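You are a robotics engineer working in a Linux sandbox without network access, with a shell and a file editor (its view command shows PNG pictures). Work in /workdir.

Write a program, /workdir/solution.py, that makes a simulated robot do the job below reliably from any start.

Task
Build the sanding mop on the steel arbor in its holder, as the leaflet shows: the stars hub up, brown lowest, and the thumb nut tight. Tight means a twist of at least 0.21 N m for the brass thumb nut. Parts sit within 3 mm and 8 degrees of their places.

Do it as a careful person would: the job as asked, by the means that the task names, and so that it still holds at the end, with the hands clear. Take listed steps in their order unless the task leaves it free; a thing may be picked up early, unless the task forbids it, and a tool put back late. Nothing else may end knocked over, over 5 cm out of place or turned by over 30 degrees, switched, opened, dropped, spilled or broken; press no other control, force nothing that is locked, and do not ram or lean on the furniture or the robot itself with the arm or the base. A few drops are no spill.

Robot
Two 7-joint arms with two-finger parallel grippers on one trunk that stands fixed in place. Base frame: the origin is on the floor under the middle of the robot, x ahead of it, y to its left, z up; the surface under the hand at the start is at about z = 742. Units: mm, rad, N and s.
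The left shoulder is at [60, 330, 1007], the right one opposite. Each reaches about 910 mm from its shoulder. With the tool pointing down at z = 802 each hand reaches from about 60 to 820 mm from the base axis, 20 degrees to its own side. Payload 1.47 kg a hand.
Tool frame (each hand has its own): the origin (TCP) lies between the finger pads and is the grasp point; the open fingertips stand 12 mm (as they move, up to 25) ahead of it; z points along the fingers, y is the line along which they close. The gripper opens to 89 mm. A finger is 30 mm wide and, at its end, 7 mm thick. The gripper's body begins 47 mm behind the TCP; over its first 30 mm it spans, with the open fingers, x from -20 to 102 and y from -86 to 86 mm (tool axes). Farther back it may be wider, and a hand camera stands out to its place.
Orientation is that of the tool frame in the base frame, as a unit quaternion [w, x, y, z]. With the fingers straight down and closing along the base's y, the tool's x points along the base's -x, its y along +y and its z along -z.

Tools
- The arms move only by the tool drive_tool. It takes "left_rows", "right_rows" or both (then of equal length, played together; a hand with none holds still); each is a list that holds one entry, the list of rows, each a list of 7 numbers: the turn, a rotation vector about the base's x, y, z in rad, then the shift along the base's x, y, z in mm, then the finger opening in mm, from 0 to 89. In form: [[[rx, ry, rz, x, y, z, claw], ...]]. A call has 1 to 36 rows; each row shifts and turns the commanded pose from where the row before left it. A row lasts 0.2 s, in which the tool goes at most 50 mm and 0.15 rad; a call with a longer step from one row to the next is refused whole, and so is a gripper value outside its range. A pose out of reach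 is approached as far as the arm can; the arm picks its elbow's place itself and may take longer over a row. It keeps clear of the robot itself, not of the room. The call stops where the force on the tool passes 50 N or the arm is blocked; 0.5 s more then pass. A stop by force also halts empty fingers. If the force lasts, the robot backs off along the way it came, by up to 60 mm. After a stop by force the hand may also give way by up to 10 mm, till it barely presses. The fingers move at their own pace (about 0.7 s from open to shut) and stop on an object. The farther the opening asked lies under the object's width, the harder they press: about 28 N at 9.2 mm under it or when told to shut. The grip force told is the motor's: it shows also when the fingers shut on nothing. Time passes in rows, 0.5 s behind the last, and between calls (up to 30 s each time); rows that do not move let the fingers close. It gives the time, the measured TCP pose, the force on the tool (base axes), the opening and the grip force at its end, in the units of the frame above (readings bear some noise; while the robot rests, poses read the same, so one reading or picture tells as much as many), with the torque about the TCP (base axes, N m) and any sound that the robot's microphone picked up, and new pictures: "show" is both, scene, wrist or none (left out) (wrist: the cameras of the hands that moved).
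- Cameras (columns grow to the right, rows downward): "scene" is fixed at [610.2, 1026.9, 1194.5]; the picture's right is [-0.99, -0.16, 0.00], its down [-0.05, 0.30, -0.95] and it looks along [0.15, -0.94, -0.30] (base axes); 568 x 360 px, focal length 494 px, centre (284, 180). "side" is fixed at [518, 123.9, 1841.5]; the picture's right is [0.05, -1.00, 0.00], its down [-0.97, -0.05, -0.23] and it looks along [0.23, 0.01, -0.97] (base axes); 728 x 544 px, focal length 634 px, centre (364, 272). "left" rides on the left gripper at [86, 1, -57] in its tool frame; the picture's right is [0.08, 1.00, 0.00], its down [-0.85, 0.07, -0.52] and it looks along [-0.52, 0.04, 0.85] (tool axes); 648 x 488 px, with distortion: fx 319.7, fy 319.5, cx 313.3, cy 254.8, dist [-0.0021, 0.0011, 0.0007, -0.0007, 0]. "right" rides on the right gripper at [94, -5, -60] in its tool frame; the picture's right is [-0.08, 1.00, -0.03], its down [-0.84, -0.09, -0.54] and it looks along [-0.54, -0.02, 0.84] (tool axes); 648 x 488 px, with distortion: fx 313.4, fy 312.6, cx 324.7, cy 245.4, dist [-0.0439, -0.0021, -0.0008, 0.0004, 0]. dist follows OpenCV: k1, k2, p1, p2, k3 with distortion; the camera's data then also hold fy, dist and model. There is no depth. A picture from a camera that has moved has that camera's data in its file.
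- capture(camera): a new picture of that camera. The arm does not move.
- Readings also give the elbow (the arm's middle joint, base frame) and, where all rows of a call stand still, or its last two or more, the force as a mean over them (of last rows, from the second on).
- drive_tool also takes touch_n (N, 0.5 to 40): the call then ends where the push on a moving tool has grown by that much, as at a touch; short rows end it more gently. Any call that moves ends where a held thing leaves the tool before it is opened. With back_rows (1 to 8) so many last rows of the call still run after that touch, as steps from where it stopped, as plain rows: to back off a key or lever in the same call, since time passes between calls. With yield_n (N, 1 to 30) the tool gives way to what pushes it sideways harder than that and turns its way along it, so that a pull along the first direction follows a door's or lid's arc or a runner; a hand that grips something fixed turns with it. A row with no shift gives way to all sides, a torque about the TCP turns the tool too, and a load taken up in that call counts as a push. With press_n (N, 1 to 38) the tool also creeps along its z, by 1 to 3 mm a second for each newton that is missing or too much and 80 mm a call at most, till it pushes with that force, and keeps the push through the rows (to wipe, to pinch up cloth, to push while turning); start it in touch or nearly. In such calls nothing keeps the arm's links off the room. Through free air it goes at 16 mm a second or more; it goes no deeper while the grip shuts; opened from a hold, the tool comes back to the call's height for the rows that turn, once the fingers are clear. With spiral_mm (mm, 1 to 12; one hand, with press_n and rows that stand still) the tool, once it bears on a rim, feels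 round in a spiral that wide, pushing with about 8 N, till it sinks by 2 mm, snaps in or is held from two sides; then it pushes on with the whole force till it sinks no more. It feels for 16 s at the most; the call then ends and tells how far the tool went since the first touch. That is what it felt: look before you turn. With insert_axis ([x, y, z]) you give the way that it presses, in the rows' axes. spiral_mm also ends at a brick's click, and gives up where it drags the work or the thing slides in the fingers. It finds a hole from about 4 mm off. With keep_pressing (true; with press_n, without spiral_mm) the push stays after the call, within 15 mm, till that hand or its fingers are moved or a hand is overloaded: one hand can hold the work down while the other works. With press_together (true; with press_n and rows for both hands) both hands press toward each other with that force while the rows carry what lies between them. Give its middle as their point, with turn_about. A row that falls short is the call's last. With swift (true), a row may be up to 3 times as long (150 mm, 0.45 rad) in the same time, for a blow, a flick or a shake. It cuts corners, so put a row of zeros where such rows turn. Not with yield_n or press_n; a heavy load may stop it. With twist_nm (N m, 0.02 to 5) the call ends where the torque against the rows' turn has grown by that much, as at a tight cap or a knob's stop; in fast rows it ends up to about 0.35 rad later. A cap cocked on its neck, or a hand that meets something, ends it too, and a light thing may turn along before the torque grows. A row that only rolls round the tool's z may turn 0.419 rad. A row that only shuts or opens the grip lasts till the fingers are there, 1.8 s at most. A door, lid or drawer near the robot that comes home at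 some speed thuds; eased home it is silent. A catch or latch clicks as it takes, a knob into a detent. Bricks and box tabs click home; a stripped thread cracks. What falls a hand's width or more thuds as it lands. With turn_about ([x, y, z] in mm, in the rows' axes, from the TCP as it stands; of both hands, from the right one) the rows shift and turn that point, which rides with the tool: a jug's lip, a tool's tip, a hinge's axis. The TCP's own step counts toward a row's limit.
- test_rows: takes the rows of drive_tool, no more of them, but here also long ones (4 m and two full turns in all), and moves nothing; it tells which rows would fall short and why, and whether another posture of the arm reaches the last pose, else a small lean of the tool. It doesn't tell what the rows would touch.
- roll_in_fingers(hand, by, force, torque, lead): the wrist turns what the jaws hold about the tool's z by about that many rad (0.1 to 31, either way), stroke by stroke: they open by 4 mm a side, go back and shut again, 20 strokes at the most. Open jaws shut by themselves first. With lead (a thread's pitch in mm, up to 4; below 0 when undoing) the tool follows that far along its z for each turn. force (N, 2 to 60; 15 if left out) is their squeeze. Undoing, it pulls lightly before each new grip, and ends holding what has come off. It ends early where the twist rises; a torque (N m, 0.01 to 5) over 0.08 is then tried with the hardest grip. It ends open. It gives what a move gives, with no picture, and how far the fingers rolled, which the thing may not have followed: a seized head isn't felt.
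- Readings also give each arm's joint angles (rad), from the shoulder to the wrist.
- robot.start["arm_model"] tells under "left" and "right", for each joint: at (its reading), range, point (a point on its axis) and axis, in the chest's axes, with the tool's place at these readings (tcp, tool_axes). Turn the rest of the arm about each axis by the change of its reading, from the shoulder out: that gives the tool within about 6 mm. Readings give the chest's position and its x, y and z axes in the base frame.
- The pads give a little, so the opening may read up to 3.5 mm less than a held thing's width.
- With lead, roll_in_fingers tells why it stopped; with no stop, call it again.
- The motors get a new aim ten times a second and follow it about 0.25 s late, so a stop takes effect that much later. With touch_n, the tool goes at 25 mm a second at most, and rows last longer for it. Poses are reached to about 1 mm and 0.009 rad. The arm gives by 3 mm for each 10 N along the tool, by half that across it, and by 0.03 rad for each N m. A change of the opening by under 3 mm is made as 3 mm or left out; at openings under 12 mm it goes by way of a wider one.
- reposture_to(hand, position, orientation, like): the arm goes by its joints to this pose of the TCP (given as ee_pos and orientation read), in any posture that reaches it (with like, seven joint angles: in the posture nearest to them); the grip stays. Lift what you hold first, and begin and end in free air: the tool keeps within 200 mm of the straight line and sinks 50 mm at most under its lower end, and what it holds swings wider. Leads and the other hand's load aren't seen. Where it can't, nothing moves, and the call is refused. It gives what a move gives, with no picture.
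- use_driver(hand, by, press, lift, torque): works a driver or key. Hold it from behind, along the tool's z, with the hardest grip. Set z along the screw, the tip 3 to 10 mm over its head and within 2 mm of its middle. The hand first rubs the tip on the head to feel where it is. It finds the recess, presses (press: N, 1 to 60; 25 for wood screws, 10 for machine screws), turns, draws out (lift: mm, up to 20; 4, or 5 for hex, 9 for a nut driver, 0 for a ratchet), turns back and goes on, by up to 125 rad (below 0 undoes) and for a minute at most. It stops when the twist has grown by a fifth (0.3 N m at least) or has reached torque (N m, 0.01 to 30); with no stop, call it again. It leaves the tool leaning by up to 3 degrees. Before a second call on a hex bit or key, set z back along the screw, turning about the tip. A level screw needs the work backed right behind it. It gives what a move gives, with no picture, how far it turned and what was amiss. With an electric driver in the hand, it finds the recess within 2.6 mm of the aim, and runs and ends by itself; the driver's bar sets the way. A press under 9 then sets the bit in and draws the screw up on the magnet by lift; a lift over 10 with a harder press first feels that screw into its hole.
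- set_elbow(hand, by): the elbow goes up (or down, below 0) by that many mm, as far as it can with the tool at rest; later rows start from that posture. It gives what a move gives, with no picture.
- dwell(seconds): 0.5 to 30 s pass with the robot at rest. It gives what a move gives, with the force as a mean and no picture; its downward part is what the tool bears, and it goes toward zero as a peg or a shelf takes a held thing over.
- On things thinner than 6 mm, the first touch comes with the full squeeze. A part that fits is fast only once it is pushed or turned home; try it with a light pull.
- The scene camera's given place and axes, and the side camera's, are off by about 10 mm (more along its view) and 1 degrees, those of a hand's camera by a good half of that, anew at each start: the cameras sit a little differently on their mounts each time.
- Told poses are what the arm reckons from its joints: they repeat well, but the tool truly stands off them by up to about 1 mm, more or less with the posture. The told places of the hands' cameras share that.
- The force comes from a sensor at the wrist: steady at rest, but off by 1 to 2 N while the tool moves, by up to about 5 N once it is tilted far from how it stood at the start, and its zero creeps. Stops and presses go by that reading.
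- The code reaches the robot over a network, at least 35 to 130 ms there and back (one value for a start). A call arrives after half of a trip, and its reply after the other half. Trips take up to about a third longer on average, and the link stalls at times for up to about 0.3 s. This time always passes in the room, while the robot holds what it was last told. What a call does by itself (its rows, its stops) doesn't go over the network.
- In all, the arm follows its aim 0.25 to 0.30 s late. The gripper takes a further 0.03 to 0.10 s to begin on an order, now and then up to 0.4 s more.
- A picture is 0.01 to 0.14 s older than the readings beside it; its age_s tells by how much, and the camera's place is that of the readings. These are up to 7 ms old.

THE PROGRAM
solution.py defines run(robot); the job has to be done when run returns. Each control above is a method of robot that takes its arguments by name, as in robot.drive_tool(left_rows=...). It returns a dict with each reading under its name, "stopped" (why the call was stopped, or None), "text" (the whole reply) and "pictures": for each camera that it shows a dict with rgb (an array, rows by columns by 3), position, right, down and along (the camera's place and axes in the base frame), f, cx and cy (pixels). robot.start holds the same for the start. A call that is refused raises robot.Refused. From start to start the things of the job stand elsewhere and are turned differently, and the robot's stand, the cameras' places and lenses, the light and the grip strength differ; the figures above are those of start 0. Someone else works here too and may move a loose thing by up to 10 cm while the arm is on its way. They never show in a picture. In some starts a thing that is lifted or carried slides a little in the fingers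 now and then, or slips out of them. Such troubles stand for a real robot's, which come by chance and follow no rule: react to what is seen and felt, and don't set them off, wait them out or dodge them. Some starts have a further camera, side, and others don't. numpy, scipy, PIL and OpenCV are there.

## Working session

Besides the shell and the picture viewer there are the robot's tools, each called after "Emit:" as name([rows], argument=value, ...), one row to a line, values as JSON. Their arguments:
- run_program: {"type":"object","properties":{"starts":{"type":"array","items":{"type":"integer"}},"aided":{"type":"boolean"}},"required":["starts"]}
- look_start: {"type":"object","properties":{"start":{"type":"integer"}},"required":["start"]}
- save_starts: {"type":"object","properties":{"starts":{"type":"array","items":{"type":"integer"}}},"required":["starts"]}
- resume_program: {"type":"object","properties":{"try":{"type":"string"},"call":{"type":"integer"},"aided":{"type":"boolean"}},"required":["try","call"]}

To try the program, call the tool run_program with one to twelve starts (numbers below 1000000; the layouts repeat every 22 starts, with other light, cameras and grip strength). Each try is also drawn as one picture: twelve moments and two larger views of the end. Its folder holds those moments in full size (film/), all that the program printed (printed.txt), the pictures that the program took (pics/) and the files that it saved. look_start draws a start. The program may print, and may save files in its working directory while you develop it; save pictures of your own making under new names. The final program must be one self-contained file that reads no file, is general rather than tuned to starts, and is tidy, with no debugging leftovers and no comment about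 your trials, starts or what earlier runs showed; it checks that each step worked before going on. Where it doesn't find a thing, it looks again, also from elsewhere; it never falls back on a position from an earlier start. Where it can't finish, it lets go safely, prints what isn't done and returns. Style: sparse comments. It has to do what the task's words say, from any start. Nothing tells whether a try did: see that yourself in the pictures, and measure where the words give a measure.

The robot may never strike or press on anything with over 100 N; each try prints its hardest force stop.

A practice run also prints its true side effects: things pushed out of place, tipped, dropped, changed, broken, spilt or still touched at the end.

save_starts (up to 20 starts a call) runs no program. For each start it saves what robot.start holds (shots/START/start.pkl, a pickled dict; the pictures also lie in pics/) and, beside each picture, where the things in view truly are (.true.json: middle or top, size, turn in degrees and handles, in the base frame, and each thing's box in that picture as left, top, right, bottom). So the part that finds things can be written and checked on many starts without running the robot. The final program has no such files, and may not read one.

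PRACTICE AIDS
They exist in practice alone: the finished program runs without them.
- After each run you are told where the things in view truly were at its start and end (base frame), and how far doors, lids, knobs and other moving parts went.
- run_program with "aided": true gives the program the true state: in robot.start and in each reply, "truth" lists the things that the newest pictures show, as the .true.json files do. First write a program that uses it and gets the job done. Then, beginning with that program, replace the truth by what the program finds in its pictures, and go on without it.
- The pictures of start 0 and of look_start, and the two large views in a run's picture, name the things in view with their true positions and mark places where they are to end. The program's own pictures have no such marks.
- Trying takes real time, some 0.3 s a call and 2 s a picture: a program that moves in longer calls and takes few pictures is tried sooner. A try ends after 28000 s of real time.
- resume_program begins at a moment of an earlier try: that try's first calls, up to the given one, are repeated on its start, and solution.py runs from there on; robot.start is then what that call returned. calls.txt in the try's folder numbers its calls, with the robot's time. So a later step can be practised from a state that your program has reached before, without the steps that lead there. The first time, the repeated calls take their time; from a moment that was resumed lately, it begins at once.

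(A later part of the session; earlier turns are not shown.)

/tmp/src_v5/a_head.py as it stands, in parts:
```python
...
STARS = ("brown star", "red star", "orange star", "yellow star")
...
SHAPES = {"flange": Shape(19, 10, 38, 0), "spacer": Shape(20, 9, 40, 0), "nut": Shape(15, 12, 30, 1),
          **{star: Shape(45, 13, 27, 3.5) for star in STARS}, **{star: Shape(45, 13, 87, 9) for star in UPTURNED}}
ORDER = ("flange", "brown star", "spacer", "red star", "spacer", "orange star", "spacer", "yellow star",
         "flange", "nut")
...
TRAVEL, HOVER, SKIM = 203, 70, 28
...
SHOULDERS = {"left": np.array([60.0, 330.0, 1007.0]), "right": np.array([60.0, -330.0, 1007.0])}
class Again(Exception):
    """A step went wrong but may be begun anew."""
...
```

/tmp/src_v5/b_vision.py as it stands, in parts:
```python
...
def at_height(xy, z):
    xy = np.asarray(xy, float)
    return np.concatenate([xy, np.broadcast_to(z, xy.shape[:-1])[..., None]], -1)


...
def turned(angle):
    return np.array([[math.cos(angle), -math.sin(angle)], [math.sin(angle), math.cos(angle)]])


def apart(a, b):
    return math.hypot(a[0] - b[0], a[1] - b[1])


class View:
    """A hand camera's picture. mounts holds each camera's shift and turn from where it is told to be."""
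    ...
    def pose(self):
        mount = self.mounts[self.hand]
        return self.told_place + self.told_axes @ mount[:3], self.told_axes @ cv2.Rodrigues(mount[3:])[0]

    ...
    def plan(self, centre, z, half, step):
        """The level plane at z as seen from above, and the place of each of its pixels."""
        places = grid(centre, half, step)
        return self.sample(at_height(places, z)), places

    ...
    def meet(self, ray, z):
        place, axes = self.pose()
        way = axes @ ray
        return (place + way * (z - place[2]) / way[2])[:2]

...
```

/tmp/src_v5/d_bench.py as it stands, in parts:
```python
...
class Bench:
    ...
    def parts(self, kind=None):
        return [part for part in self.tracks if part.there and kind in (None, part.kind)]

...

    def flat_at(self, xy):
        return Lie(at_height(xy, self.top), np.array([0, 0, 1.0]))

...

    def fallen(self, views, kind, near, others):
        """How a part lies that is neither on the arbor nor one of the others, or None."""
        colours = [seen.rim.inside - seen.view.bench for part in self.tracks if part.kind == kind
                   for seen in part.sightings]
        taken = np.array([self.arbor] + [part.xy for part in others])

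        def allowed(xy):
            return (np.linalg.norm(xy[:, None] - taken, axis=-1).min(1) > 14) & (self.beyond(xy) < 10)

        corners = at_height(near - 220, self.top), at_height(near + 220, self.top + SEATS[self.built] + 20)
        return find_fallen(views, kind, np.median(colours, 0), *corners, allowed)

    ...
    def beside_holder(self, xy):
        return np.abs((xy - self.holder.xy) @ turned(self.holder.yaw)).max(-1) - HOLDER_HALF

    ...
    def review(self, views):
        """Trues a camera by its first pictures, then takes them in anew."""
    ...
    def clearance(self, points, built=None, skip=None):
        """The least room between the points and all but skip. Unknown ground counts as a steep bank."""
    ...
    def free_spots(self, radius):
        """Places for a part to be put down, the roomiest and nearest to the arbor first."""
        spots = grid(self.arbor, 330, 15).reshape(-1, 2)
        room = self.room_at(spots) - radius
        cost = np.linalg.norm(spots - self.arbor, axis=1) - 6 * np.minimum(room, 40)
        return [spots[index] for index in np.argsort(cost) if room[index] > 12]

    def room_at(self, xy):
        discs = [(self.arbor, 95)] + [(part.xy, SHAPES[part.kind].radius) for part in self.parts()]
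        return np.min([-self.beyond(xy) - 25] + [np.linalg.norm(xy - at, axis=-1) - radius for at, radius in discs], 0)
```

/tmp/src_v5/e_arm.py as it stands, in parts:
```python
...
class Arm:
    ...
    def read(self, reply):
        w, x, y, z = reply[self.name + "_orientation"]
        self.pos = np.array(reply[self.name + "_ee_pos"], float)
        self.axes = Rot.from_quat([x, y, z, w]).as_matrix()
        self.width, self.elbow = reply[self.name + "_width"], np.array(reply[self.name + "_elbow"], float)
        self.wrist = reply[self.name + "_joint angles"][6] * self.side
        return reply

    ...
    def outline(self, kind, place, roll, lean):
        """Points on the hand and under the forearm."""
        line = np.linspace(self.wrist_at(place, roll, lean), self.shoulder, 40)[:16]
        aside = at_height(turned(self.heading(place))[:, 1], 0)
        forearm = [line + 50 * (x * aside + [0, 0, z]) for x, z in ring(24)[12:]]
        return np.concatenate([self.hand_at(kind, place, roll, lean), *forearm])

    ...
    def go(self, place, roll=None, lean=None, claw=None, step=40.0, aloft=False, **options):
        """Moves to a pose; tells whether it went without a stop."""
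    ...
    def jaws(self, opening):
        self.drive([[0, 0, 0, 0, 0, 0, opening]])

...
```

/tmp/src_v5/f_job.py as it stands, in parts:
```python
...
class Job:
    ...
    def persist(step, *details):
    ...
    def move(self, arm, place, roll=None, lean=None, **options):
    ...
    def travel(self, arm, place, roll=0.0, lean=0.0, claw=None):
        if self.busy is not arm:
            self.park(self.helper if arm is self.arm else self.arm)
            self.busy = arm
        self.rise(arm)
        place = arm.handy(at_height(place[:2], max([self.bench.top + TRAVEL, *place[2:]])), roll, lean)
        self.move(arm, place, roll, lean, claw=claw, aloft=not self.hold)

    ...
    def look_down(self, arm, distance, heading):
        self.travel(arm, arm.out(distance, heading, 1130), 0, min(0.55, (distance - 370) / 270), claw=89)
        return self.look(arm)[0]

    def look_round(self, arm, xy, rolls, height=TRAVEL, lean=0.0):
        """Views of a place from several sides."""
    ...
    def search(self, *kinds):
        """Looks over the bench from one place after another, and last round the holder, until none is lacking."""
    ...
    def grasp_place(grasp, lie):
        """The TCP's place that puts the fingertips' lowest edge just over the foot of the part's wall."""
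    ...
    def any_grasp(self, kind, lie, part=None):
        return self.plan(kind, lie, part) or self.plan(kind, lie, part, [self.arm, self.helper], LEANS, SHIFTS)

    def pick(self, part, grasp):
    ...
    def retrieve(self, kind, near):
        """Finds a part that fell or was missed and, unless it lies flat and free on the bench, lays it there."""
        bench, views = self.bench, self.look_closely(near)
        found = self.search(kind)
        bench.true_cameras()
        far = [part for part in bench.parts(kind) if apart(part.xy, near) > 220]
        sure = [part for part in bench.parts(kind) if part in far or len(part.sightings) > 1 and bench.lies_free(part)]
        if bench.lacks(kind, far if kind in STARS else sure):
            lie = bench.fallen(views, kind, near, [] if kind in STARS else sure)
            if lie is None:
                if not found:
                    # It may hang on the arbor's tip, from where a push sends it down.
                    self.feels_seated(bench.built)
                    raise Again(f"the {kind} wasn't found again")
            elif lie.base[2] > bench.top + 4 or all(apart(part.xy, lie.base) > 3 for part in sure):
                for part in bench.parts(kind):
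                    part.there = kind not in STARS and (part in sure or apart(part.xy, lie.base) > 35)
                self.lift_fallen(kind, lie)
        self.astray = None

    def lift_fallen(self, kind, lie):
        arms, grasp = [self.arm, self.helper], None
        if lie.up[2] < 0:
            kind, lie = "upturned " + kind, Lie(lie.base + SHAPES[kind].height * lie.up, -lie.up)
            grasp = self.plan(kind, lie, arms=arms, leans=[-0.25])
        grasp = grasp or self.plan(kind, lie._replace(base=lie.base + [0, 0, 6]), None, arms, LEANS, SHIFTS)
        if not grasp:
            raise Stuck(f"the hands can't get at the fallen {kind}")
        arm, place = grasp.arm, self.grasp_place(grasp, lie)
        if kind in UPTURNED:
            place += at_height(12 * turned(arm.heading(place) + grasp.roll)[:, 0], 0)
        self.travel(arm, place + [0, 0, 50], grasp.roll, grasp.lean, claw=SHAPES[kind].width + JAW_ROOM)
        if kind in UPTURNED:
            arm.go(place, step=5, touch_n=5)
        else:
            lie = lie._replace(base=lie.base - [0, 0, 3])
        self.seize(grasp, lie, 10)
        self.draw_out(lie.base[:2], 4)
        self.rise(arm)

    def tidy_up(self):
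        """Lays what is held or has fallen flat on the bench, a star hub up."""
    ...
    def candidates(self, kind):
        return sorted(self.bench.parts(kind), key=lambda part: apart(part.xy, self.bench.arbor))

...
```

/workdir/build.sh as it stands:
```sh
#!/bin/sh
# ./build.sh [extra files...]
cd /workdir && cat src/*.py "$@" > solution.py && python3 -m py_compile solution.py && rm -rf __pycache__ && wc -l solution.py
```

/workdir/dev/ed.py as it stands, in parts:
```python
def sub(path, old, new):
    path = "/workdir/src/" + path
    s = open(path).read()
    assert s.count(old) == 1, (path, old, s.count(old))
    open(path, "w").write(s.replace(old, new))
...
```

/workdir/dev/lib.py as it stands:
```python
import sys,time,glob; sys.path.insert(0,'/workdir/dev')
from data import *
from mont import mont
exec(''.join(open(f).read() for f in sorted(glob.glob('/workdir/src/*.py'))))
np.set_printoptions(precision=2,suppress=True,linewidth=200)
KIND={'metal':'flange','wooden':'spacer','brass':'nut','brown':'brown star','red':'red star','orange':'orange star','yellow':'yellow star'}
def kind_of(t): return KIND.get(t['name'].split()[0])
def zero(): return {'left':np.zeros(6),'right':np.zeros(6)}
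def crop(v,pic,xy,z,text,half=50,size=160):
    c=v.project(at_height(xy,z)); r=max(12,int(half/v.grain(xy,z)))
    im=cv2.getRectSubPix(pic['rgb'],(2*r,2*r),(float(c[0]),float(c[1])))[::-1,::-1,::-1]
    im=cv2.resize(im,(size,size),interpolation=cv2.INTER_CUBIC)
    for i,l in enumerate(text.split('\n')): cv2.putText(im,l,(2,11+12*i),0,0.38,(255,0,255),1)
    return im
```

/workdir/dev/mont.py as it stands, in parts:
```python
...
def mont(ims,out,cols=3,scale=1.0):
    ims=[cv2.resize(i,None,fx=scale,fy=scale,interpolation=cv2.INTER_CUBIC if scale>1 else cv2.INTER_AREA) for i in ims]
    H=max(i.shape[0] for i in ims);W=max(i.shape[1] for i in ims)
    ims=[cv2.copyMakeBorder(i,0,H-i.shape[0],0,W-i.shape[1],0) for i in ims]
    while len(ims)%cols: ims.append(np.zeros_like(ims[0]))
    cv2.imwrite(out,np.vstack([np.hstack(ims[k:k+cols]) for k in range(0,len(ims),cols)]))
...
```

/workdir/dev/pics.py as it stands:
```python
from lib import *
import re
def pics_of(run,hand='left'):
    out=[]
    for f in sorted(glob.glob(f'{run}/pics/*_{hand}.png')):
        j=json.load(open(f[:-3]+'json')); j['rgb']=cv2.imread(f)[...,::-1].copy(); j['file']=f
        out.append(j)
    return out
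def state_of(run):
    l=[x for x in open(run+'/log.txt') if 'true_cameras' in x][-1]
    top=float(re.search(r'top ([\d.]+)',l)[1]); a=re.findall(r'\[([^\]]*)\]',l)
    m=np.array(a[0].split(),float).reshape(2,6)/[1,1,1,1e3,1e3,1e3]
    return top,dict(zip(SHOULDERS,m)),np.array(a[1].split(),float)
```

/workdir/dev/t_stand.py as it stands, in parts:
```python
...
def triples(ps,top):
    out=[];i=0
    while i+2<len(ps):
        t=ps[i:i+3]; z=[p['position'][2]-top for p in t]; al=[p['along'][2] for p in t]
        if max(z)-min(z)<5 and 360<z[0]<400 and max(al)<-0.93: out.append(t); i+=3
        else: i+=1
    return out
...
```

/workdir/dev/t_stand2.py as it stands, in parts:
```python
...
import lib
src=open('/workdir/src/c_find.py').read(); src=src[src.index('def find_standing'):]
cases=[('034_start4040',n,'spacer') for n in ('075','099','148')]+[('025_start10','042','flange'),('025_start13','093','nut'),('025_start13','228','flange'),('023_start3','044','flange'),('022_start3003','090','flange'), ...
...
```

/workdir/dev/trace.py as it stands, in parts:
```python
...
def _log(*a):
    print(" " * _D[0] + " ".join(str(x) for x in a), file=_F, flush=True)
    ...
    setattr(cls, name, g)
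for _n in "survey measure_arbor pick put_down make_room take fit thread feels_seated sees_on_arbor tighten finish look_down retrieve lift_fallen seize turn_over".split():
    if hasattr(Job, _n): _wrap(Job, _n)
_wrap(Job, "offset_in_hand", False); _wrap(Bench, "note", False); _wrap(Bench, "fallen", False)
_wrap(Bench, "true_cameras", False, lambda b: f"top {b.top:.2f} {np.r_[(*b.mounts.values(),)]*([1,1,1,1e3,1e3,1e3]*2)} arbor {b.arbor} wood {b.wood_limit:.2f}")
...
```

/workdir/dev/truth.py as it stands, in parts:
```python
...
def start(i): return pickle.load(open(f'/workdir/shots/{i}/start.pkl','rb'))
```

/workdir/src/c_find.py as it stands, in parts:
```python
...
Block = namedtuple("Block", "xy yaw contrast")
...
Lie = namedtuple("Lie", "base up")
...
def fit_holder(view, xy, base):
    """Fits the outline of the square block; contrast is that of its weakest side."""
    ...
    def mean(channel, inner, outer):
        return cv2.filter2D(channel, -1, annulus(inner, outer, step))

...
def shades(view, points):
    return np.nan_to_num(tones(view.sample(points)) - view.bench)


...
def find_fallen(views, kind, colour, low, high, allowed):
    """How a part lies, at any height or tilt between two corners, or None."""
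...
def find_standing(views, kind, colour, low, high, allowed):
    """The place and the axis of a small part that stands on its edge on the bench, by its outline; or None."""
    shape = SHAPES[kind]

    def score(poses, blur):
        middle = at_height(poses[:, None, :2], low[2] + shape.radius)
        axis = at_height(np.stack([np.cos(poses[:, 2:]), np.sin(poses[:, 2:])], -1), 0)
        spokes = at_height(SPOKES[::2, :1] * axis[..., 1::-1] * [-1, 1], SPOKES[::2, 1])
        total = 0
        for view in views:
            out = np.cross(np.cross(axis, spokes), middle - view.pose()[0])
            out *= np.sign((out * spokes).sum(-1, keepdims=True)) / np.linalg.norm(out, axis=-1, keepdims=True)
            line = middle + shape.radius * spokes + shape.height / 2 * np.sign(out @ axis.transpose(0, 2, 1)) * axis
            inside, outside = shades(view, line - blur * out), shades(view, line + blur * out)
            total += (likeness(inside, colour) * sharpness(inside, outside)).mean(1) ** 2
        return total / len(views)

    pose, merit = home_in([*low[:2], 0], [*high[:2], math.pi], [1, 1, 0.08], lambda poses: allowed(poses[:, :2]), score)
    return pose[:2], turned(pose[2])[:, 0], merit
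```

```bash
cd /workdir/dev && python - <<'E'
from ed import *
sub('c_find.py','''            inside, outside = shades(view, line - blur * out), shades(view, line + blur * out)
''','''            inside, outside = (shades(view, line + side * (blur + 1) * out) for side in (-1, 1))
''')
sub('c_find.py','''    return pose[:2], turned(pose[2])[:, 0], merit
''','''    return (pose[:2], turned(pose[2])[:, 0]) if merit > 0.52 else None
''')
s=open('/workdir/src/c_find.py').read().rstrip('\n')+'\n'; open('/workdir/src/c_find.py','w').write(s)
sub('d_bench.py','''    def fallen(self, views, kind, near, others):
        """How a part lies that is neither on the arbor nor one of the others, or None."""
''','''    def locate(self, finder, views, kind, near, others):
        """What the finder makes of a part that is neither on the arbor nor one of the others."""
''')
sub('d_bench.py','return find_fallen(views,','return finder(views,')
sub('d_bench.py','''    def flat_at(self, xy):
        return Lie(at_height(xy, self.top), np.array([0, 0, 1.0]))''','''    def flat_at(self, xy, height=0.0):
        return Lie(at_height(xy, self.top + height), np.array([0, 0, 1.0]))''')
sub('f_job.py','''            lie = bench.fallen(views, kind, near, [] if kind in STARS else sure)
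''','''            stand = kind not in STARS and bench.locate(find_standing, views, kind, near, sure)
            if stand and self.topple(kind, *stand):
                raise Again(f"the {kind} stood on its edge")
            lie = bench.locate(find_fallen, views, kind, near, [] if kind in STARS else sure)
''')
sub('f_job.py','''    def lift_fallen(self, kind, lie):
''','''    def topple(self, kind, xy, axis):
        """Pushes over a part that stands on its edge, toward the roomier side; tells whether there was room."""
        bench, radius = self.bench, SHAPES[kind].radius
        for part in bench.parts():
            part.there = len(part.sightings) > 1 or apart(part.xy, xy) > 60
        for push in sorted((30 * axis, -30 * axis), key=lambda push: -bench.room_at(xy + push)):
            behind = bench.flat_at(xy - push, 1.3 * radius)
            grasp = bench.beside_holder(xy + push) > 10 and self.any_grasp(kind, behind)
            if grasp:
                place = self.grasp_place(grasp, behind)
                self.travel(grasp.arm, place, grasp.roll, grasp.lean, claw=12)
                self.move(grasp.arm, place, step=5, touch_n=5)
                grasp.arm.go(place + at_height(push, 0), step=3, touch_n=4)
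                return True
        return False

    def lift_fallen(self, kind, lie):
''')
E
sed -i 's/_wrap(Bench, "fallen", False)/_wrap(Bench, "locate", False)/; s/lift_fallen seize turn_over/lift_fallen seize turn_over topple/' trace.py
cat > edge0.py <<'E'


def _b(self):
    self.bench.built = 2
    self.persist(self.find_arbor)
    self.astray = "spacer", np.array([731.0, 366.0])
    self.persist(self.fit, 2)
Job.build = _b
_run0 = run
def run(robot):
    robot.start["pictures"] = {h: robot.capture(camera=h)["pictures"][h] for h in SHOULDERS}
    _run0(robot)
E
cd .. && ./build.sh dev/edge0.py dev/trace.py && head -3 src/d_bench.py
```

```text
1368 solution.py


class Part:
```

Emit:
resume_program(try="034_start4040", call=58, aided=true)

```text
start 4040: the program ran to its end; ended at 120 s after 17 calls; force stops 0; side effects: none; picture: runs/037_start4040/film.png
truly, at the start (base frame, mm): metal flange middle [601.0, 408.0, 751.0], turned 10.0 degrees; brown sanding star middle [585.0, 46.0, 753.0], turned -149.0 degrees; wooden spacer middle [657.0, 141.0, 751.0], turned 140.0 degrees; red sanding star middle [793.0, 557.0, 753.0], turned -157.0 degrees; wooden spacer middle [731.0, 366.0, 751.0], turned 131.0 degrees; orange sanding star middle [488.0, 258.0, 753.0], turned 63.0 degrees; wooden spacer middle [493.0, 481.0, 751.0], turned -141.0 degrees; yellow sanding star middle [530.0, 572.0, 753.0], turned -127.0 degrees; metal flange middle [478.0, 395.0, 751.0], turned -61.0 degrees; brass thumb nut middle [483.0, 164.0, 752.0], turned -43.0 degrees; steel arbor middle [629.0, 310.0, 827.0], turned -95.0 degrees
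truly, at the end (base frame, mm): brown sanding star middle [629.0, 311.0, 806.0], turned -122.0 degrees; wooden spacer middle [657.0, 141.0, 751.0], turned 140.0 degrees; red sanding star middle [793.0, 557.0, 753.0], turned -157.0 degrees; wooden spacer middle [730.0, 327.0, 765.0], turned 143.0 degrees; orange sanding star middle [488.0, 258.0, 753.0], turned 63.0 degrees; wooden spacer middle [493.0, 481.0, 751.0], turned -141.0 degrees; yellow sanding star middle [530.0, 572.0, 753.0], turned -127.0 degrees; metal flange middle [478.0, 395.0, 751.0], turned -61.0 degrees; brass thumb nut middle [483.0, 164.0, 752.0], turned -43.0 degrees; steel arbor middle [629.0, 310.0, 827.0], turned -94.0 degrees
Not finished: the arbor's holder wasn't found. Not fitted: spacer, red star, spacer, orange star, spacer, yellow star, flange, nut.
```

```bash
cd /workdir && d=$(ls -d runs/* | tail -1); sed -n '/> retrieve/,$p' $d/log.txt | grep -v -E "true_cameras|look_down|capture|= note" | grep -A14 -E "locate" | cut -c1-200 | head -40
```

```text
(no output)
```

```bash
cd /workdir && sed -i 's/^    self.bench.built = 2$/    self.bench.built = 2; self.bench.arbor = np.array([630.0, 310.0])\n    for h in (-0.5, 0.2): self.look_down(self.arm, 490, h)/' dev/edge0.py && ./build.sh dev/edge0.py dev/trace.py
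```

```text
1369 solution.py
```

Emit:
resume_program(try="034_start4040", call=58, aided=true)

```text
start 4040: the program ran to its end; ended at 233 s after 66 calls; force stops 0; side effects: none; picture: runs/038_start4040/film.png
truly, at the start (base frame, mm): metal flange middle [601.0, 408.0, 751.0], turned 10.0 degrees; brown sanding star middle [585.0, 46.0, 753.0], turned -149.0 degrees; wooden spacer middle [657.0, 141.0, 751.0], turned 140.0 degrees; red sanding star middle [793.0, 557.0, 753.0], turned -157.0 degrees; wooden spacer middle [731.0, 366.0, 751.0], turned 131.0 degrees; orange sanding star middle [488.0, 258.0, 753.0], turned 63.0 degrees; wooden spacer middle [493.0, 481.0, 751.0], turned -141.0 degrees; yellow sanding star middle [530.0, 572.0, 753.0], turned -127.0 degrees; metal flange middle [478.0, 395.0, 751.0], turned -61.0 degrees; brass thumb nut middle [483.0, 164.0, 752.0], turned -43.0 degrees; steel arbor middle [629.0, 310.0, 827.0], turned -95.0 degrees
truly, at the end (base frame, mm): brown sanding star middle [629.0, 311.0, 806.0], turned -122.0 degrees; wooden spacer middle [657.0, 141.0, 751.0], turned 140.0 degrees; red sanding star middle [793.0, 557.0, 753.0], turned -157.0 degrees; wooden spacer middle [730.0, 327.0, 765.0], turned 143.0 degrees; orange sanding star middle [488.0, 258.0, 753.0], turned 63.0 degrees; wooden spacer middle [493.0, 481.0, 751.0], turned -141.0 degrees; yellow sanding star middle [530.0, 572.0, 753.0], turned -127.0 degrees; metal flange middle [478.0, 395.0, 751.0], turned -61.0 degrees; brass thumb nut middle [483.0, 164.0, 752.0], turned -43.0 degrees; steel arbor middle [629.0, 310.0, 827.0], turned -94.0 degrees
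Trying again: the holder wasn't seen clearly.
Trying again: the holder wasn't seen clearly.
Trying again: the holder wasn't seen clearly.
Trying again: the holder wasn't seen clearly.
Trying again: the holder wasn't seen clearly.
Trying again: the holder wasn't seen clearly.
Trying again: the holder wasn't seen clearly.
Not finished: the holder wasn't seen clearly. Not fitted: spacer, red star, spacer, orange star, spacer, yellow star, flange, nut.
```

```bash
cd /workdir && d=$(ls -d runs/* | tail -1); sed -n '/> retrieve/,$p' $d/log.txt | grep -v -E "true_cameras|look_down|capture|= note" | grep -A14 -E "locate" | cut -c1-200 | head -40
```

```text
(no output)
```

```bash
cd /workdir/dev && python - <<'E'
from pics import *
top,m,arbor=state_of('/workdir/runs/035_start4040')
p=[p for p in pics_of('/workdir/runs/034_start4040') if '022_' in p['file']][0]
b=fit_holder(View(p,'left',m),arbor,top); print(b,arbor)
open('edge0.py','w').write(f'''

def _b(self):
    b = self.bench
    b.built, b.arbor = 2, np.array({arbor.tolist()})
    b.holder = Block(b.arbor, {float(b.yaw)}, 1)
    for h in (-0.5, 0.2): self.look_down(self.arm, 490, h)
    self.look_round(self.arm, b.arbor, (2, -2, 0)); b.review(self.first_views["left"])
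    self.astray = "spacer", np.array([731.0, 366.0])
    self.persist(self.fit, 2)
Job.build = _b
_run0 = run
def run(robot):
    robot.start["pictures"] = {{h: robot.capture(camera=h)["pictures"][h] for h in SHOULDERS}}
    _run0(robot)
''')
E
cd .. && ./build.sh dev/edge0.py dev/trace.py
```

```text
Block(xy=array([628.35, 311.38]), yaw=np.float64(1.5009831567151235), contrast=np.float32(0.29262918)) [628.38 311.88]
1371 solution.py
```

Emit:
resume_program(try="034_start4040", call=58, aided=true)

```text
start 4040: the program ran to its end; ended at 260 s after 79 calls; force stops 0; side effects: none; picture: runs/039_start4040/film.png
truly, at the start (base frame, mm): metal flange middle [601.0, 408.0, 751.0], turned 10.0 degrees; brown sanding star middle [585.0, 46.0, 753.0], turned -149.0 degrees; wooden spacer middle [657.0, 141.0, 751.0], turned 140.0 degrees; red sanding star middle [793.0, 557.0, 753.0], turned -157.0 degrees; wooden spacer middle [731.0, 366.0, 751.0], turned 131.0 degrees; orange sanding star middle [488.0, 258.0, 753.0], turned 63.0 degrees; wooden spacer middle [493.0, 481.0, 751.0], turned -141.0 degrees; yellow sanding star middle [530.0, 572.0, 753.0], turned -127.0 degrees; metal flange middle [478.0, 395.0, 751.0], turned -61.0 degrees; brass thumb nut middle [483.0, 164.0, 752.0], turned -43.0 degrees; steel arbor middle [629.0, 310.0, 827.0], turned -95.0 degrees
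truly, at the end (base frame, mm): brown sanding star middle [629.0, 311.0, 806.0], turned -122.0 degrees; wooden spacer middle [657.0, 141.0, 751.0], turned 140.0 degrees; red sanding star middle [793.0, 557.0, 753.0], turned -157.0 degrees; wooden spacer middle [629.0, 310.0, 817.0], turned 103.0 degrees; orange sanding star middle [488.0, 258.0, 753.0], turned 63.0 degrees; wooden spacer middle [493.0, 481.0, 751.0], turned -141.0 degrees; yellow sanding star middle [530.0, 572.0, 753.0], turned -127.0 degrees; metal flange middle [478.0, 395.0, 751.0], turned -61.0 degrees; brass thumb nut middle [483.0, 164.0, 752.0], turned -43.0 degrees; steel arbor middle [629.0, 310.0, 827.0], turned -95.0 degrees
Trying again: the spacer stood on its edge.
The mop is built and its nut is tight.
```

```bash
cd /workdir && d=$(ls -d runs/* | tail -1); sed -n '/> retrieve/,$p' $d/log.txt | grep -v -E "true_cameras|look_down|capture|= note" | grep -A14 -E "locate" | cut -c1-200 | head -40
```

```text
   = locate . [.,.,.] spacer [731. 366.] [<spacer [656.85 142.44] n18>,<spacer [492.63 482.95] n17>] -> (array([729.61, 327.79]), array([0.6, 0.8])) 
   > topple spacer [729.61 327.79] [0.6 0.8] (wall 72)
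    #49 l 184.5 d [0 0 0] c 0 {'hand': 'left', 'by': 250} -> [592.8, 240.0, 1046.2] F [0.1, 0.2, 0.0] w 88.7 0.2 j7 -1.9 ex 212 el 67 
    #50 l 185.6 d [0 0 0] c 0 {'hand': 'left', 'by': 250} -> [592.9, 239.9, 1046.4] F [-0.1, -0.1, -0.2] w 88.7 0.0 j7 -2.0 ex 208 el 45 
    #51 l 189.4 d [118.5  63.7 -96.8] c 12  -> [711.4, 303.8, 948.5] F [-0.5, -0.2, -0.2] w 11.6 0.1 j7 0.0 ex 284 el 5 
    #52 l 196.2 d [   0.1   -0.  -150.8] c 12 {'touch_n': 5} -> [711.6, 303.4, 797.3] F [-0.2, -0.1, 0.0] w 11.6 0.1 j7 0.0 ex 308 el 6 
    #53 l 199.0 d [18.  24.2  0.4] c 12 {'touch_n': 4} -> [729.7, 327.9, 797.2] F [-0.2, -0.3, -0.1] w 11.6 0.1 j7 0.0 ex 321 el 5 
      T wooden spacer [745.0, 346.0, 751.0] tilt 180 [746.0, 755.0]
   = topple -> True 
   !! retrieve Again the spacer stood on its edge
> fit 2 (wall 81)
 > take spacer (wall 81)
  > retrieve spacer [731. 366.] (wall 81)
   #54 l 201.0 d [  0.    0.  151.6] c 12  -> [729.3, 327.7, 948.7] F [-0.5, -0.2, -0.5] w 11.6 0.1 j7 0.0 ex 302 el 3 
   #55 l 204.8 d [-71.9 103.   97.3] c 89  -> [657.7, 429.9, 1045.8] F [-0.2, -0.4, -0.5] w 88.7 0.0 j7 2.0 ex 284 el -47 
```

```bash
cd /workdir && cat > dev/edge1.py <<'E'


def _stand(self, kind):
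    b, a = self.bench, self.arm
    self.tidy_up(); self.search(kind)
    for part in self.candidates(kind):
        g = self.plan(kind, b.flat_at(part.xy), part, leans=[-0.44])
        if g: break
    else:
        return print("no grasp", kind)
    self.pick(part, g)
    for spot, roll in itertools.product(b.free_spots(30), (1.6, -1.6)):
        pose = at_height(spot, b.top + 45), roll, 1.13
        if 340 < apart(spot, a.shoulder) < 600 and b.clearance(a.outline(kind, *pose)) > 8: break
    else:
        return print("no room", kind)
    high = at_height(spot, b.top + TRAVEL + 40)
    self.travel(a, high, roll, -0.44); self.move(a, high, *pose[1:]); self.move(a, pose[0], step=20)
    a.go(pose[0] - [0, 0, 35], step=1.5, touch_n=2)
    self.hold, self.astray = None, (kind, spot)
    a.jaws(70); self.move(a, high, step=15); self.move(a, high, roll, 0)
    print(kind, "set:", [(t["centre"], t["tilt"]) for t in self.robot.capture(camera=a.name)["truth"] if kind in t["name"]])
def _b(self):
    self.persist(self.find_arbor); self.search(*ORDER)
    for kind in ("flange", "nut", "spacer"):
        self.persist(_stand, self, kind)
        self.persist(self.tidy_up)
Job.build = _b
_home = home_in
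def home_in(*a):
    r = _home(*a); _log("HOME", *r); return r
E
./build.sh dev/edge1.py dev/trace.py
```

```text
1387 solution.py
```

Emit:
run_program(starts=[3,10,13,16], aided=true)

```text
start 3: the program ran to its end; ended at 1122 s after 541 calls; force stops 0; side effects: mop disc2 on the floor; picture: runs/040_start3/film.png
truly, at the start (base frame, mm): metal flange middle [564.0, 27.0, 748.0], turned 162.0 degrees; brown sanding star middle [500.0, 525.0, 750.0], turned -25.0 degrees; wooden spacer middle [419.0, 319.0, 748.0], turned -101.0 degrees; red sanding star middle [661.0, 623.0, 750.0], turned 138.0 degrees; wooden spacer middle [616.0, 469.0, 748.0], turned 77.0 degrees; orange sanding star middle [447.0, 87.0, 750.0], turned -82.0 degrees; wooden spacer middle [649.0, 387.0, 748.0], turned -75.0 degrees; yellow sanding star middle [627.0, 138.0, 750.0], turned 28.0 degrees; metal flange middle [425.0, 431.0, 748.0], turned 137.0 degrees; brass thumb nut middle [472.0, 213.0, 749.0], turned -29.0 degrees; steel arbor middle [578.0, 280.0, 824.0], turned -91.0 degrees
truly, at the end (base frame, mm): metal flange middle [564.0, 27.0, 748.0], turned 162.0 degrees; brown sanding star middle [500.0, 525.0, 750.0], turned -25.0 degrees; wooden spacer middle [419.0, 319.0, 748.0], turned -101.0 degrees; red sanding star middle [661.0, 623.0, 750.0], turned 138.0 degrees; wooden spacer middle [616.0, 469.0, 748.0], turned 77.0 degrees; orange sanding star middle [447.0, 87.0, 750.0], turned -82.0 degrees; wooden spacer middle [-106.0, 958.0, 23.0], turned 82.0 degrees; yellow sanding star middle [627.0, 138.0, 750.0], turned 28.0 degrees; metal flange middle [467.0, 429.0, 761.0], turned -165.0 degrees; brass thumb nut middle [425.0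, 232.0, 758.0], turned 166.0 degrees; steel arbor middle [578.0, 280.0, 824.0], turned -91.0 degrees
flange set: [([564.0, 27.0, 748.0], 0), ([470.0, 427.0, 762.0], 90)]
nut set: [([425.0, 232.0, 758.0], 90)]
Trying again: the nut wasn't found again.
Trying again: the nut wasn't found again.
Trying again: the nut wasn't found again.
Trying again: the nut wasn't found again.
Trying again: the nut wasn't found again.
Trying again: the spacer slipped out of the fingers.
Trying again: the left arm was held up on its way.
Trying again: the fingers didn't get a true hold of the spacer.
Trying again: the fingers didn't get a true hold of the spacer.
Trying again: the fingers didn't get a true hold of the spacer.
Trying again: the fingers didn't get a true hold of the spacer.
Trying again: the fingers didn't get a true hold of the spacer.
Not finished: the fingers didn't get a true hold of the spacer. Not fitted: flange, brown star, spacer, red star, spacer, orange star, spacer, yellow star, flange, nut.

start 10: the program ran to its end; ended at 676 s after 333 calls; force stops 0; side effects: none; picture: runs/040_start10/film.png
truly, at the start (base frame, mm): metal flange middle [600.0, 154.0, 749.0], turned 100.0 degrees; brown sanding star middle [648.0, 388.0, 750.0], turned 20.0 degrees; wooden spacer middle [424.0, 95.0, 748.0], turned 146.0 degrees; red sanding star middle [405.0, 320.0, 750.0], turned -178.0 degrees; wooden spacer middle [711.0, -75.0, 748.0], turned -47.0 degrees; orange sanding star middle [559.0, -130.0, 750.0], turned 15.0 degrees; wooden spacer middle [371.0, 19.0, 748.0], turned 131.0 degrees; yellow sanding star middle [689.0, 23.0, 750.0], turned 96.0 degrees; metal flange middle [676.0, 128.0, 749.0], turned -167.0 degrees;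 brass thumb nut middle [453.0, -56.0, 750.0], turned 25.0 degrees; steel arbor middle [568.0, 84.0, 825.0], turned -88.0 degrees
truly, at the end (base frame, mm): metal flange middle [549.0, 226.0, 763.0], turned 170.0 degrees; brown sanding star middle [648.0, 388.0, 750.0], turned 20.0 degrees; wooden spacer middle [424.0, 95.0, 748.0], turned 146.0 degrees; red sanding star middle [405.0, 320.0, 750.0], turned -178.0 degrees; wooden spacer middle [711.0, -75.0, 748.0], turned -47.0 degrees; orange sanding star middle [559.0, -130.0, 750.0], turned 15.0 degrees; wooden spacer middle [371.0, 19.0, 748.0], turned 131.0 degrees; yellow sanding star middle [689.0, 23.0, 750.0], turned 96.0 degrees; metal flange middle [676.0, 128.0, 749.0], turned -167.0 degrees; brass thumb nut middle [453.0, -56.0, 750.0], turned 25.0 degrees
flange set: [([549.0, 226.0, 763.0], 90), ([676.0, 128.0, 749.0], 0)]
Trying again: the fingers didn't get a true hold of the flange.
Trying again: the fingers didn't get a true hold of the flange.
Trying again: the fingers didn't get a true hold of the flange.
Trying again: the fingers didn't get a true hold of the flange.
Trying again: the fingers didn't get a true hold of the flange.
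Trying again: the fingers didn't get a true hold of the flange.
Trying again: the fingers didn't get a true hold of the flange.
Not finished: the fingers didn't get a true hold of the flange. Not fitted: flange, brown star, spacer, red star, spacer, orange star, spacer, yellow star, flange, nut.

start 13: the program ran to its end; ended at 663 s after 327 calls; force stops 0; side effects: none; picture: runs/040_start13/film.png
truly, at the start (base frame, mm): metal flange middle [516.0, 365.0, 751.0], turned -146.0 degrees; brown sanding star middle [688.0, 524.0, 753.0], turned -35.0 degrees; wooden spacer middle [386.0, 275.0, 751.0], turned 8.0 degrees; red sanding star middle [556.0, 516.0, 753.0], turned 105.0 degrees; wooden spacer middle [665.0, 340.0, 751.0], turned -89.0 degrees; orange sanding star middle [594.0, 102.0, 753.0], turned 52.0 degrees; wooden spacer middle [723.0, 395.0, 751.0], turned 15.0 degrees; yellow sanding star middle [441.0, 104.0, 753.0], turned 51.0 degrees; metal flange middle [462.0, 218.0, 751.0], turned -17.0 degrees; brass thumb nut middle [664.0, 198.0, 752.0], turned 126.0 degrees; steel arbor middle [572.0, 299.0, 827.0], turned -90.0 degrees
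truly, at the end (base frame, mm): metal flange middle [420.0, 399.0, 765.0], turned -170.0 degrees; brown sanding star middle [688.0, 524.0, 753.0], turned -35.0 degrees; wooden spacer middle [386.0, 275.0, 751.0], turned 8.0 degrees; red sanding star middle [556.0, 516.0, 753.0], turned 105.0 degrees; wooden spacer middle [665.0, 340.0, 751.0], turned -89.0 degrees; orange sanding star middle [594.0, 102.0, 753.0], turned 52.0 degrees; wooden spacer middle [723.0, 395.0, 751.0], turned 15.0 degrees; yellow sanding star middle [441.0, 104.0, 753.0], turned 51.0 degrees; metal flange middle [462.0, 218.0, 751.0], turned -17.0 degrees; brass thumb nut middle [664.0, 198.0, 752.0], turned 126.0 degrees; steel arbor middle [572.0, 299.0, 827.0], turned -90.0 degrees
flange set: [([420.0, 399.0, 765.0], 90), ([462.0, 218.0, 751.0], 0)]
Trying again: the fingers didn't get a true hold of the flange.
Trying again: the fingers didn't get a true hold of the flange.
Trying again: the fingers didn't get a true hold of the flange.
Trying again: the fingers didn't get a true hold of the flange.
Trying again: the fingers didn't get a true hold of the flange.
Trying again: the fingers didn't get a true hold of the flange.
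Trying again: the fingers didn't get a true hold of the flange.
Not finished: the fingers didn't get a true hold of the flange. Not fitted: flange, brown star, spacer, red star, spacer, orange star, spacer, yellow star, flange, nut.

start 16: the program ran to its end; ended at 720 s after 336 calls; force stops 0; side effects: none; picture: runs/040_start16/film.png
truly, at the start (base frame, mm): metal flange middle [573.0, 462.0, 743.0], turned -67.0 degrees; brown sanding star middle [507.0, 59.0, 745.0], turned -147.0 degrees; wooden spacer middle [679.0, 335.0, 743.0], turned -173.0 degrees; red sanding star middle [716.0, 199.0, 745.0], turned 44.0 degrees; wooden spacer middle [701.0, 432.0, 743.0], turned -133.0 degrees; orange sanding star middle [645.0, 598.0, 745.0], turned 76.0 degrees; wooden spacer middle [424.0, 380.0, 743.0], turned -61.0 degrees; yellow sanding star middle [472.0, 507.0, 745.0], turned -95.0 degrees; metal flange middle [488.0, 243.0, 743.0], turned -160.0 degrees; brass thumb nut middle [421.0, 254.0, 744.0], turned -141.0 degrees; steel arbor middle [578.0, 327.0, 819.0], turned -83.0 degrees
truly, at the end (base frame, mm): metal flange middle [573.0, 462.0, 743.0], turned -67.0 degrees; brown sanding star middle [507.0, 59.0, 745.0], turned -147.0 degrees; wooden spacer middle [679.0, 335.0, 743.0], turned -173.0 degrees; red sanding star middle [716.0, 199.0, 745.0], turned 44.0 degrees; wooden spacer middle [701.0, 432.0, 743.0], turned -133.0 degrees; orange sanding star middle [645.0, 598.0, 745.0], turned 76.0 degrees; wooden spacer middle [424.0, 380.0, 743.0], turned -61.0 degrees; yellow sanding star middle [472.0, 507.0, 745.0], turned -95.0 degrees; metal flange middle [584.0, 186.0, 758.0], turned -17.0 degrees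; brass thumb nut middle [421.0, 254.0, 744.0], turned -141.0 degrees; steel arbor middle [578.0, 327.0, 819.0], turned -83.0 degrees
flange set: [([573.0, 462.0, 743.0], 0), ([584.0, 186.0, 758.0], 90)]
Trying again: the flange wasn't found again.
Trying again: the flange wasn't found again.
Trying again: the flange wasn't found again.
Trying again: the flange wasn't found again.
Trying again: the flange wasn't found again.
Trying again: the flange wasn't found again.
Trying again: the flange wasn't found again.
Not finished: the flange wasn't found again. Not fitted: flange, brown star, spacer, red star, spacer, orange star, spacer, yellow star, flange, nut.
```

```bash
cd /workdir && for d in runs/040*; do echo $d; grep -E "HOME|> retrieve|topple|lift_fallen" $d/log.txt | cut -c1-110; done
```

```text
runs/040_start10
> retrieve flange [568.67 248.58] (wall 58)
  HOME [550.37 223.99   1.4 ] 0.28724297911477364
  HOME [661.16 126.83 785.24   0.07   0.1 ] 0.4391423514162789
 > lift_fallen flange Lie([660.4 127.4 777.1] [ 0.1  -0.07  0.99]) (wall 108)
> retrieve flange [660.37 127.41] (wall 118)
  HOME [780.27 235.51   3.06] 0.40907895023366975
  HOME [666.13 117.92 786.18  -0.11   0.16] 0.4238134946740097
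 > lift_fallen flange Lie([664.9 117.  778.1] [0.16 0.11 0.98]) (wall 170)
> retrieve flange [664.86 117.  ] (wall 182)
  HOME [780.2  235.58   3.05] 0.4231369162812994
  HOME [666.62 117.31 785.79  -0.09   0.16] 0.4185759583943353
 > lift_fallen flange Lie([665.3 116.6 777.7] [0.16 0.09 0.98]) (wall 232)
> retrieve flange [665.33 116.59] (wall 243)
  HOME [780.12 235.59   3.07] 0.41412965367294347
  HOME [666.61 117.39 785.53  -0.11   0.12] 0.4161083974687371
 > lift_fallen flange Lie([665.6 116.5 777.4] [0.12 0.11 0.99]) (wall 293)
> retrieve flange [665.63 116.49] (wall 303)
  HOME [780.07 235.23  -0.08] 0.41146543885561804
  HOME [666.45 117.39 785.41  -0.13   0.11] 0.4123641395503543
 > lift_fallen flange Lie([665.5 116.3 777.3] [0.11 0.13 0.98]) (wall 354)
> retrieve flange [665.53 116.29] (wall 365)
  HOME [780.14 235.1   -0.1 ] 0.4005578219973922
  HOME [666.51 117.21 785.61  -0.1    0.13] 0.4133985971907815
 > lift_fallen flange Lie([665.4 116.4 777.5] [0.13 0.1  0.99]) (wall 419)
> retrieve flange [665.44 116.36] (wall 431)
  HOME [780.3  235.27   3.06] 0.41314652160546955
  HOME [666.63 117.14 786.43  -0.14   0.1 ] 0.41863190994332605
 > lift_fallen flange Lie([665.8 116.  778.4] [0.1  0.14 0.99]) (wall 481)
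> retrieve flange [665.82 116.02] (wall 492)
  HOME [780.01 235.12   3.05] 0.40695508937586594
  HOME [666.29 117.41 785.99  -0.08   0.13] 0.4249625220682618
 > lift_fallen flange Lie([665.2 116.8 777.9] [0.13 0.08 0.99]) (wall 541)
runs/040_start13
> retrieve flange [421.53 374.04] (wall 55)
  HOME [419.01 399.53   1.74] 0.3218148711407927
  HOME [456.06 230.84 772.81   0.06  -0.01] 0.4254966277520689
 > lift_fallen flange Lie([456.1 231.3 764.6] [-0.01 -0.06  1.  ]) (wall 107)
> retrieve flange [456.15 231.3 ] (wall 117)
  HOME [418.93 400.24   1.71] 0.2416652581846187
  HOME [456.72 231.21 787.1    0.16   0.08] 0.3752878629657784
 > lift_fallen flange Lie([456.1 232.6 779. ] [ 0.08 -0.16  0.98]) (wall 173)
> retrieve flange [456.1  232.56] (wall 181)
  HOME [420.05 400.12   1.74] 0.24020861449321673
  HOME [457.01 231.34 787.91   0.22   0.01] 0.37797196586402854
 > lift_fallen flange Lie([457.  233.1 779.9] [ 0.01 -0.22  0.98]) (wall 235)
> retrieve flange [456.95 233.13] (wall 243)
  HOME [419.84 400.24   1.72] 0.23160463636316445
  HOME [457.35 231.5  787.05   0.2    0.06] 0.38503834684396465
 > lift_fallen flange Lie([456.9 233.1 779. ] [ 0.06 -0.19  0.98]) (wall 294)
> retrieve flange [456.88 233.09] (wall 302)
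  HOME [418.96 399.85   1.72] 0.2268427627731854
  HOME [457.34 231.49 787.37   0.18   0.13] 0.3715458294661997
 > lift_fallen flange Lie([456.3 232.9 779.4] [ 0.13 -0.18  0.98]) (wall 353)
> retrieve flange [456.29 232.93] (wall 361)
  HOME [419.7  399.96   1.74] 0.22895534083097221
  HOME [456.91 231.36 787.36   0.2    0.05] 0.3806865289400317
 > lift_fallen flange Lie([456.5 233.  779.3] [ 0.05 -0.2   0.98]) (wall 417)
> retrieve flange [456.48 233.03] (wall 426)
  HOME [418.89 399.76  -1.42] 0.22777931801832585
  HOME [457.1  231.5  787.95   0.2    0.01] 0.36465757281682154
 > lift_fallen flange Lie([457.  233.1 779.9] [ 0.01 -0.2   0.98]) (wall 477)
> retrieve flange [456.98 233.11] (wall 485)
  HOME [419.03 399.77   1.75] 0.2392559280626425
  HOME [456.8  231.25 787.95   0.22  -0.02] 0.3715837231895917
 > lift_fallen flange Lie([457.  233.  779.9] [-0.02 -0.22  0.98]) (wall 536)
runs/040_start16
> retrieve flange [577.98 161.82] (wall 61)
  HOME [775.72 358.16   0.14] 0.3184924722147214
  HOME [582.8  181.7  759.29   0.87  -0.36] 0.22562189484231987
> retrieve flange [577.98 161.82] (wall 126)
  HOME [775.49 358.73   3.32] 0.32341200366766354
  HOME [582.52 181.88 760.9    0.9   -0.31] 0.22500331106790963
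> retrieve flange [577.98 161.82] (wall 195)
  HOME [775.4  358.5    0.14] 0.31888904371328697
  HOME [582.76 181.81 760.82   0.88  -0.35] 0.23680429710229123
> retrieve flange [577.98 161.82] (wall 257)
  HOME [775.37 358.84   0.16] 0.31739014116527103
  HOME [582.52 181.62 760.37   0.88  -0.34] 0.24107611014951866
> retrieve flange [577.98 161.82] (wall 319)
  HOME [775.14 358.26   0.15] 0.3137063648697945
  HOME [586.95 191.21 761.27  -0.89   0.21] 0.21523170442201192
> retrieve flange [577.98 161.82] (wall 382)
  HOME [776.19 357.06   3.32] 0.318656201484022
  HOME [582.97 181.94 759.28   0.88  -0.36] 0.23357517830879257
> retrieve flange [577.98 161.82] (wall 449)
  HOME [775.37 358.54   0.16] 0.31617069461546404
  HOME [588.09 190.84 761.44  -0.88   0.18] 0.21702803586142147
> retrieve flange [577.98 161.82] (wall 510)
  HOME [775.9  359.62   0.19] 0.31806416193685344
  HOME [582.66 181.85 760.55   0.89  -0.34] 0.23025966769563677
runs/040_start3
> retrieve flange [457.72 399.59] (wall 58)
  HOME [640.48 389.37  -0.35] 0.245676376918297
  HOME [648.08 386.04 753.54  -0.02  -0.12] 0.5989551546533595
 > lift_fallen flange Lie([649.1 385.8 745.4] [-0.12  0.02  0.99]) (wall 107)
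> retrieve nut [427.72 204.59] (wall 159)
  HOME [422.99 231.57   1.27] 0.2487593981480386
  HOME [426.21 233.59 755.35  -0.82   0.46] 0.23327414889016107
> retrieve nut [427.72 204.59] (wall 222)
  HOME [423.54 232.03   1.29] 0.24786326763783104
  HOME [423.39 232.15 757.43  -0.88   0.37] 0.23414067639841454
> retrieve nut [427.72 204.59] (wall 283)
  HOME [424.12 230.96   1.27] 0.24452370677766463
  HOME [425.62 233.68 755.97  -0.82   0.46] 0.2251051857022585
> retrieve nut [427.72 204.59] (wall 344)
  HOME [424.21 231.49   1.33] 0.23037813011982178
  HOME [424.93 234.17 754.96  -0.82   0.43] 0.23647968520487098
> retrieve nut [427.72 204.59] (wall 408)
  HOME [424.59 231.01   1.32] 0.23643186088291857
  HOME [426.42 233.35 758.47  -0.91   0.25] 0.21867305215050603
> retrieve nut [427.72 204.59] (wall 470)
  HOME [423.67 231.01   1.25] 0.24176459024825978
  HOME [426.13 233.22 756.5   -0.83   0.47] 0.2264709075859562
> retrieve spacer [457.3 399.8] (wall 538)
> retrieve spacer [457.3 399.8] (wall 539)
  HOME [605.96 457.97   0.65] 0.27571583289142115
  HOME [434.35 327.17 782.54   0.13  -0.05] 0.38441508229415766
 > lift_fallen spacer Lie([434.7 328.1 775.4] [-0.05 -0.13  0.99]) (wall 585)
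> retrieve spacer [434.74 328.09] (wall 592)
  HOME [605.95 457.69   0.87] 0.3084484516800082
  HOME [605.84 456.99 766.76  -0.02   0.  ] 0.3898836550185101
 > lift_fallen spacer Lie([605.8 456.8 759.6] [0.   0.02 1.  ]) (wall 633)
> retrieve spacer [605.81 456.83] (wall 641)
  HOME [430.76 324.89   0.41] 0.29019488607679866
  HOME [423.99 331.5  770.71   0.06  -0.03] 0.40965078985556586
 > lift_fallen spacer Lie([424.2 332.  763.5] [-0.03 -0.06  1.  ]) (wall 684)
> retrieve spacer [424.17 331.96] (wall 692)
  HOME [605.57 456.62   0.55] 0.2994180652830312
  HOME [605.79 457.95 765.4    0.01   0.02] 0.39677755208600646
 > lift_fallen spacer Lie([605.6 458.  758.2] [ 0.02 -0.01  1.  ]) (wall 735)
> retrieve spacer [605.62 458.05] (wall 745)
  HOME [430.53 325.57   0.37] 0.2629125589519539
  HOME [423.51 331.51 771.29   0.07  -0.01] 0.3993742340450693
 > lift_fallen spacer Lie([423.6 332.  764.1] [-0.01 -0.07  1.  ]) (wall 788)
> retrieve spacer [423.6  331.98] (wall 795)
  HOME [606.5  457.33   0.69] 0.3012861803822611
  HOME [601.26 467.22 773.64  -0.02   0.1 ] 0.3793843196528981
 > lift_fallen spacer Lie([600.6 467.1 766.5] [0.09 0.02 1.  ]) (wall 842)
```

```bash
cd /workdir && ./build.sh && cd dev && cat > t_stand3.py <<'E'
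from t_stand import *
POS=[('040_start3','flange',(468,428),0),('040_start3','nut',(425,232),1),('040_start10','flange',(549,226),0),('040_start13','flange',(420,399),0),('040_start16','flange',(584,186),0),('039_start4040','spacer',(730,327),0)]
if __name__=='__main__':
    ims=[]
    for run,kind,xy,k in POS:
        run='/workdir/runs/'+run; top,m,arbor=state_of(run); ps=pics_of(run); xy=np.array(xy,float)
        ts=[t for t in triples(ps,top) if apart(np.mean([View(p,'left',m).meet(np.array([0,0,1.]),top) for p in t],0),xy)<90]
        print(run,[t[0]['file'][-12:-9] for t in ts])
        for p in ts[0]: ims.append(crop(View(p,'left',m),p,xy,top+18,kind+run[-3:],50,200))
    mont(ims,'/tmp/m.png',6)
E
python t_stand3.py
```

```text
1290 solution.py
/workdir/runs/040_start3 ['045', '368']
/workdir/runs/040_start3 ['117', '159', '202', '241', '282', '322']
/workdir/runs/040_start10 ['046']
/workdir/runs/040_start13 ['044']
/workdir/runs/040_start16 ['045', '091', '137', '180', '224', '264', '305', '345']
/workdir/runs/039_start4040 ['096', '141']
```

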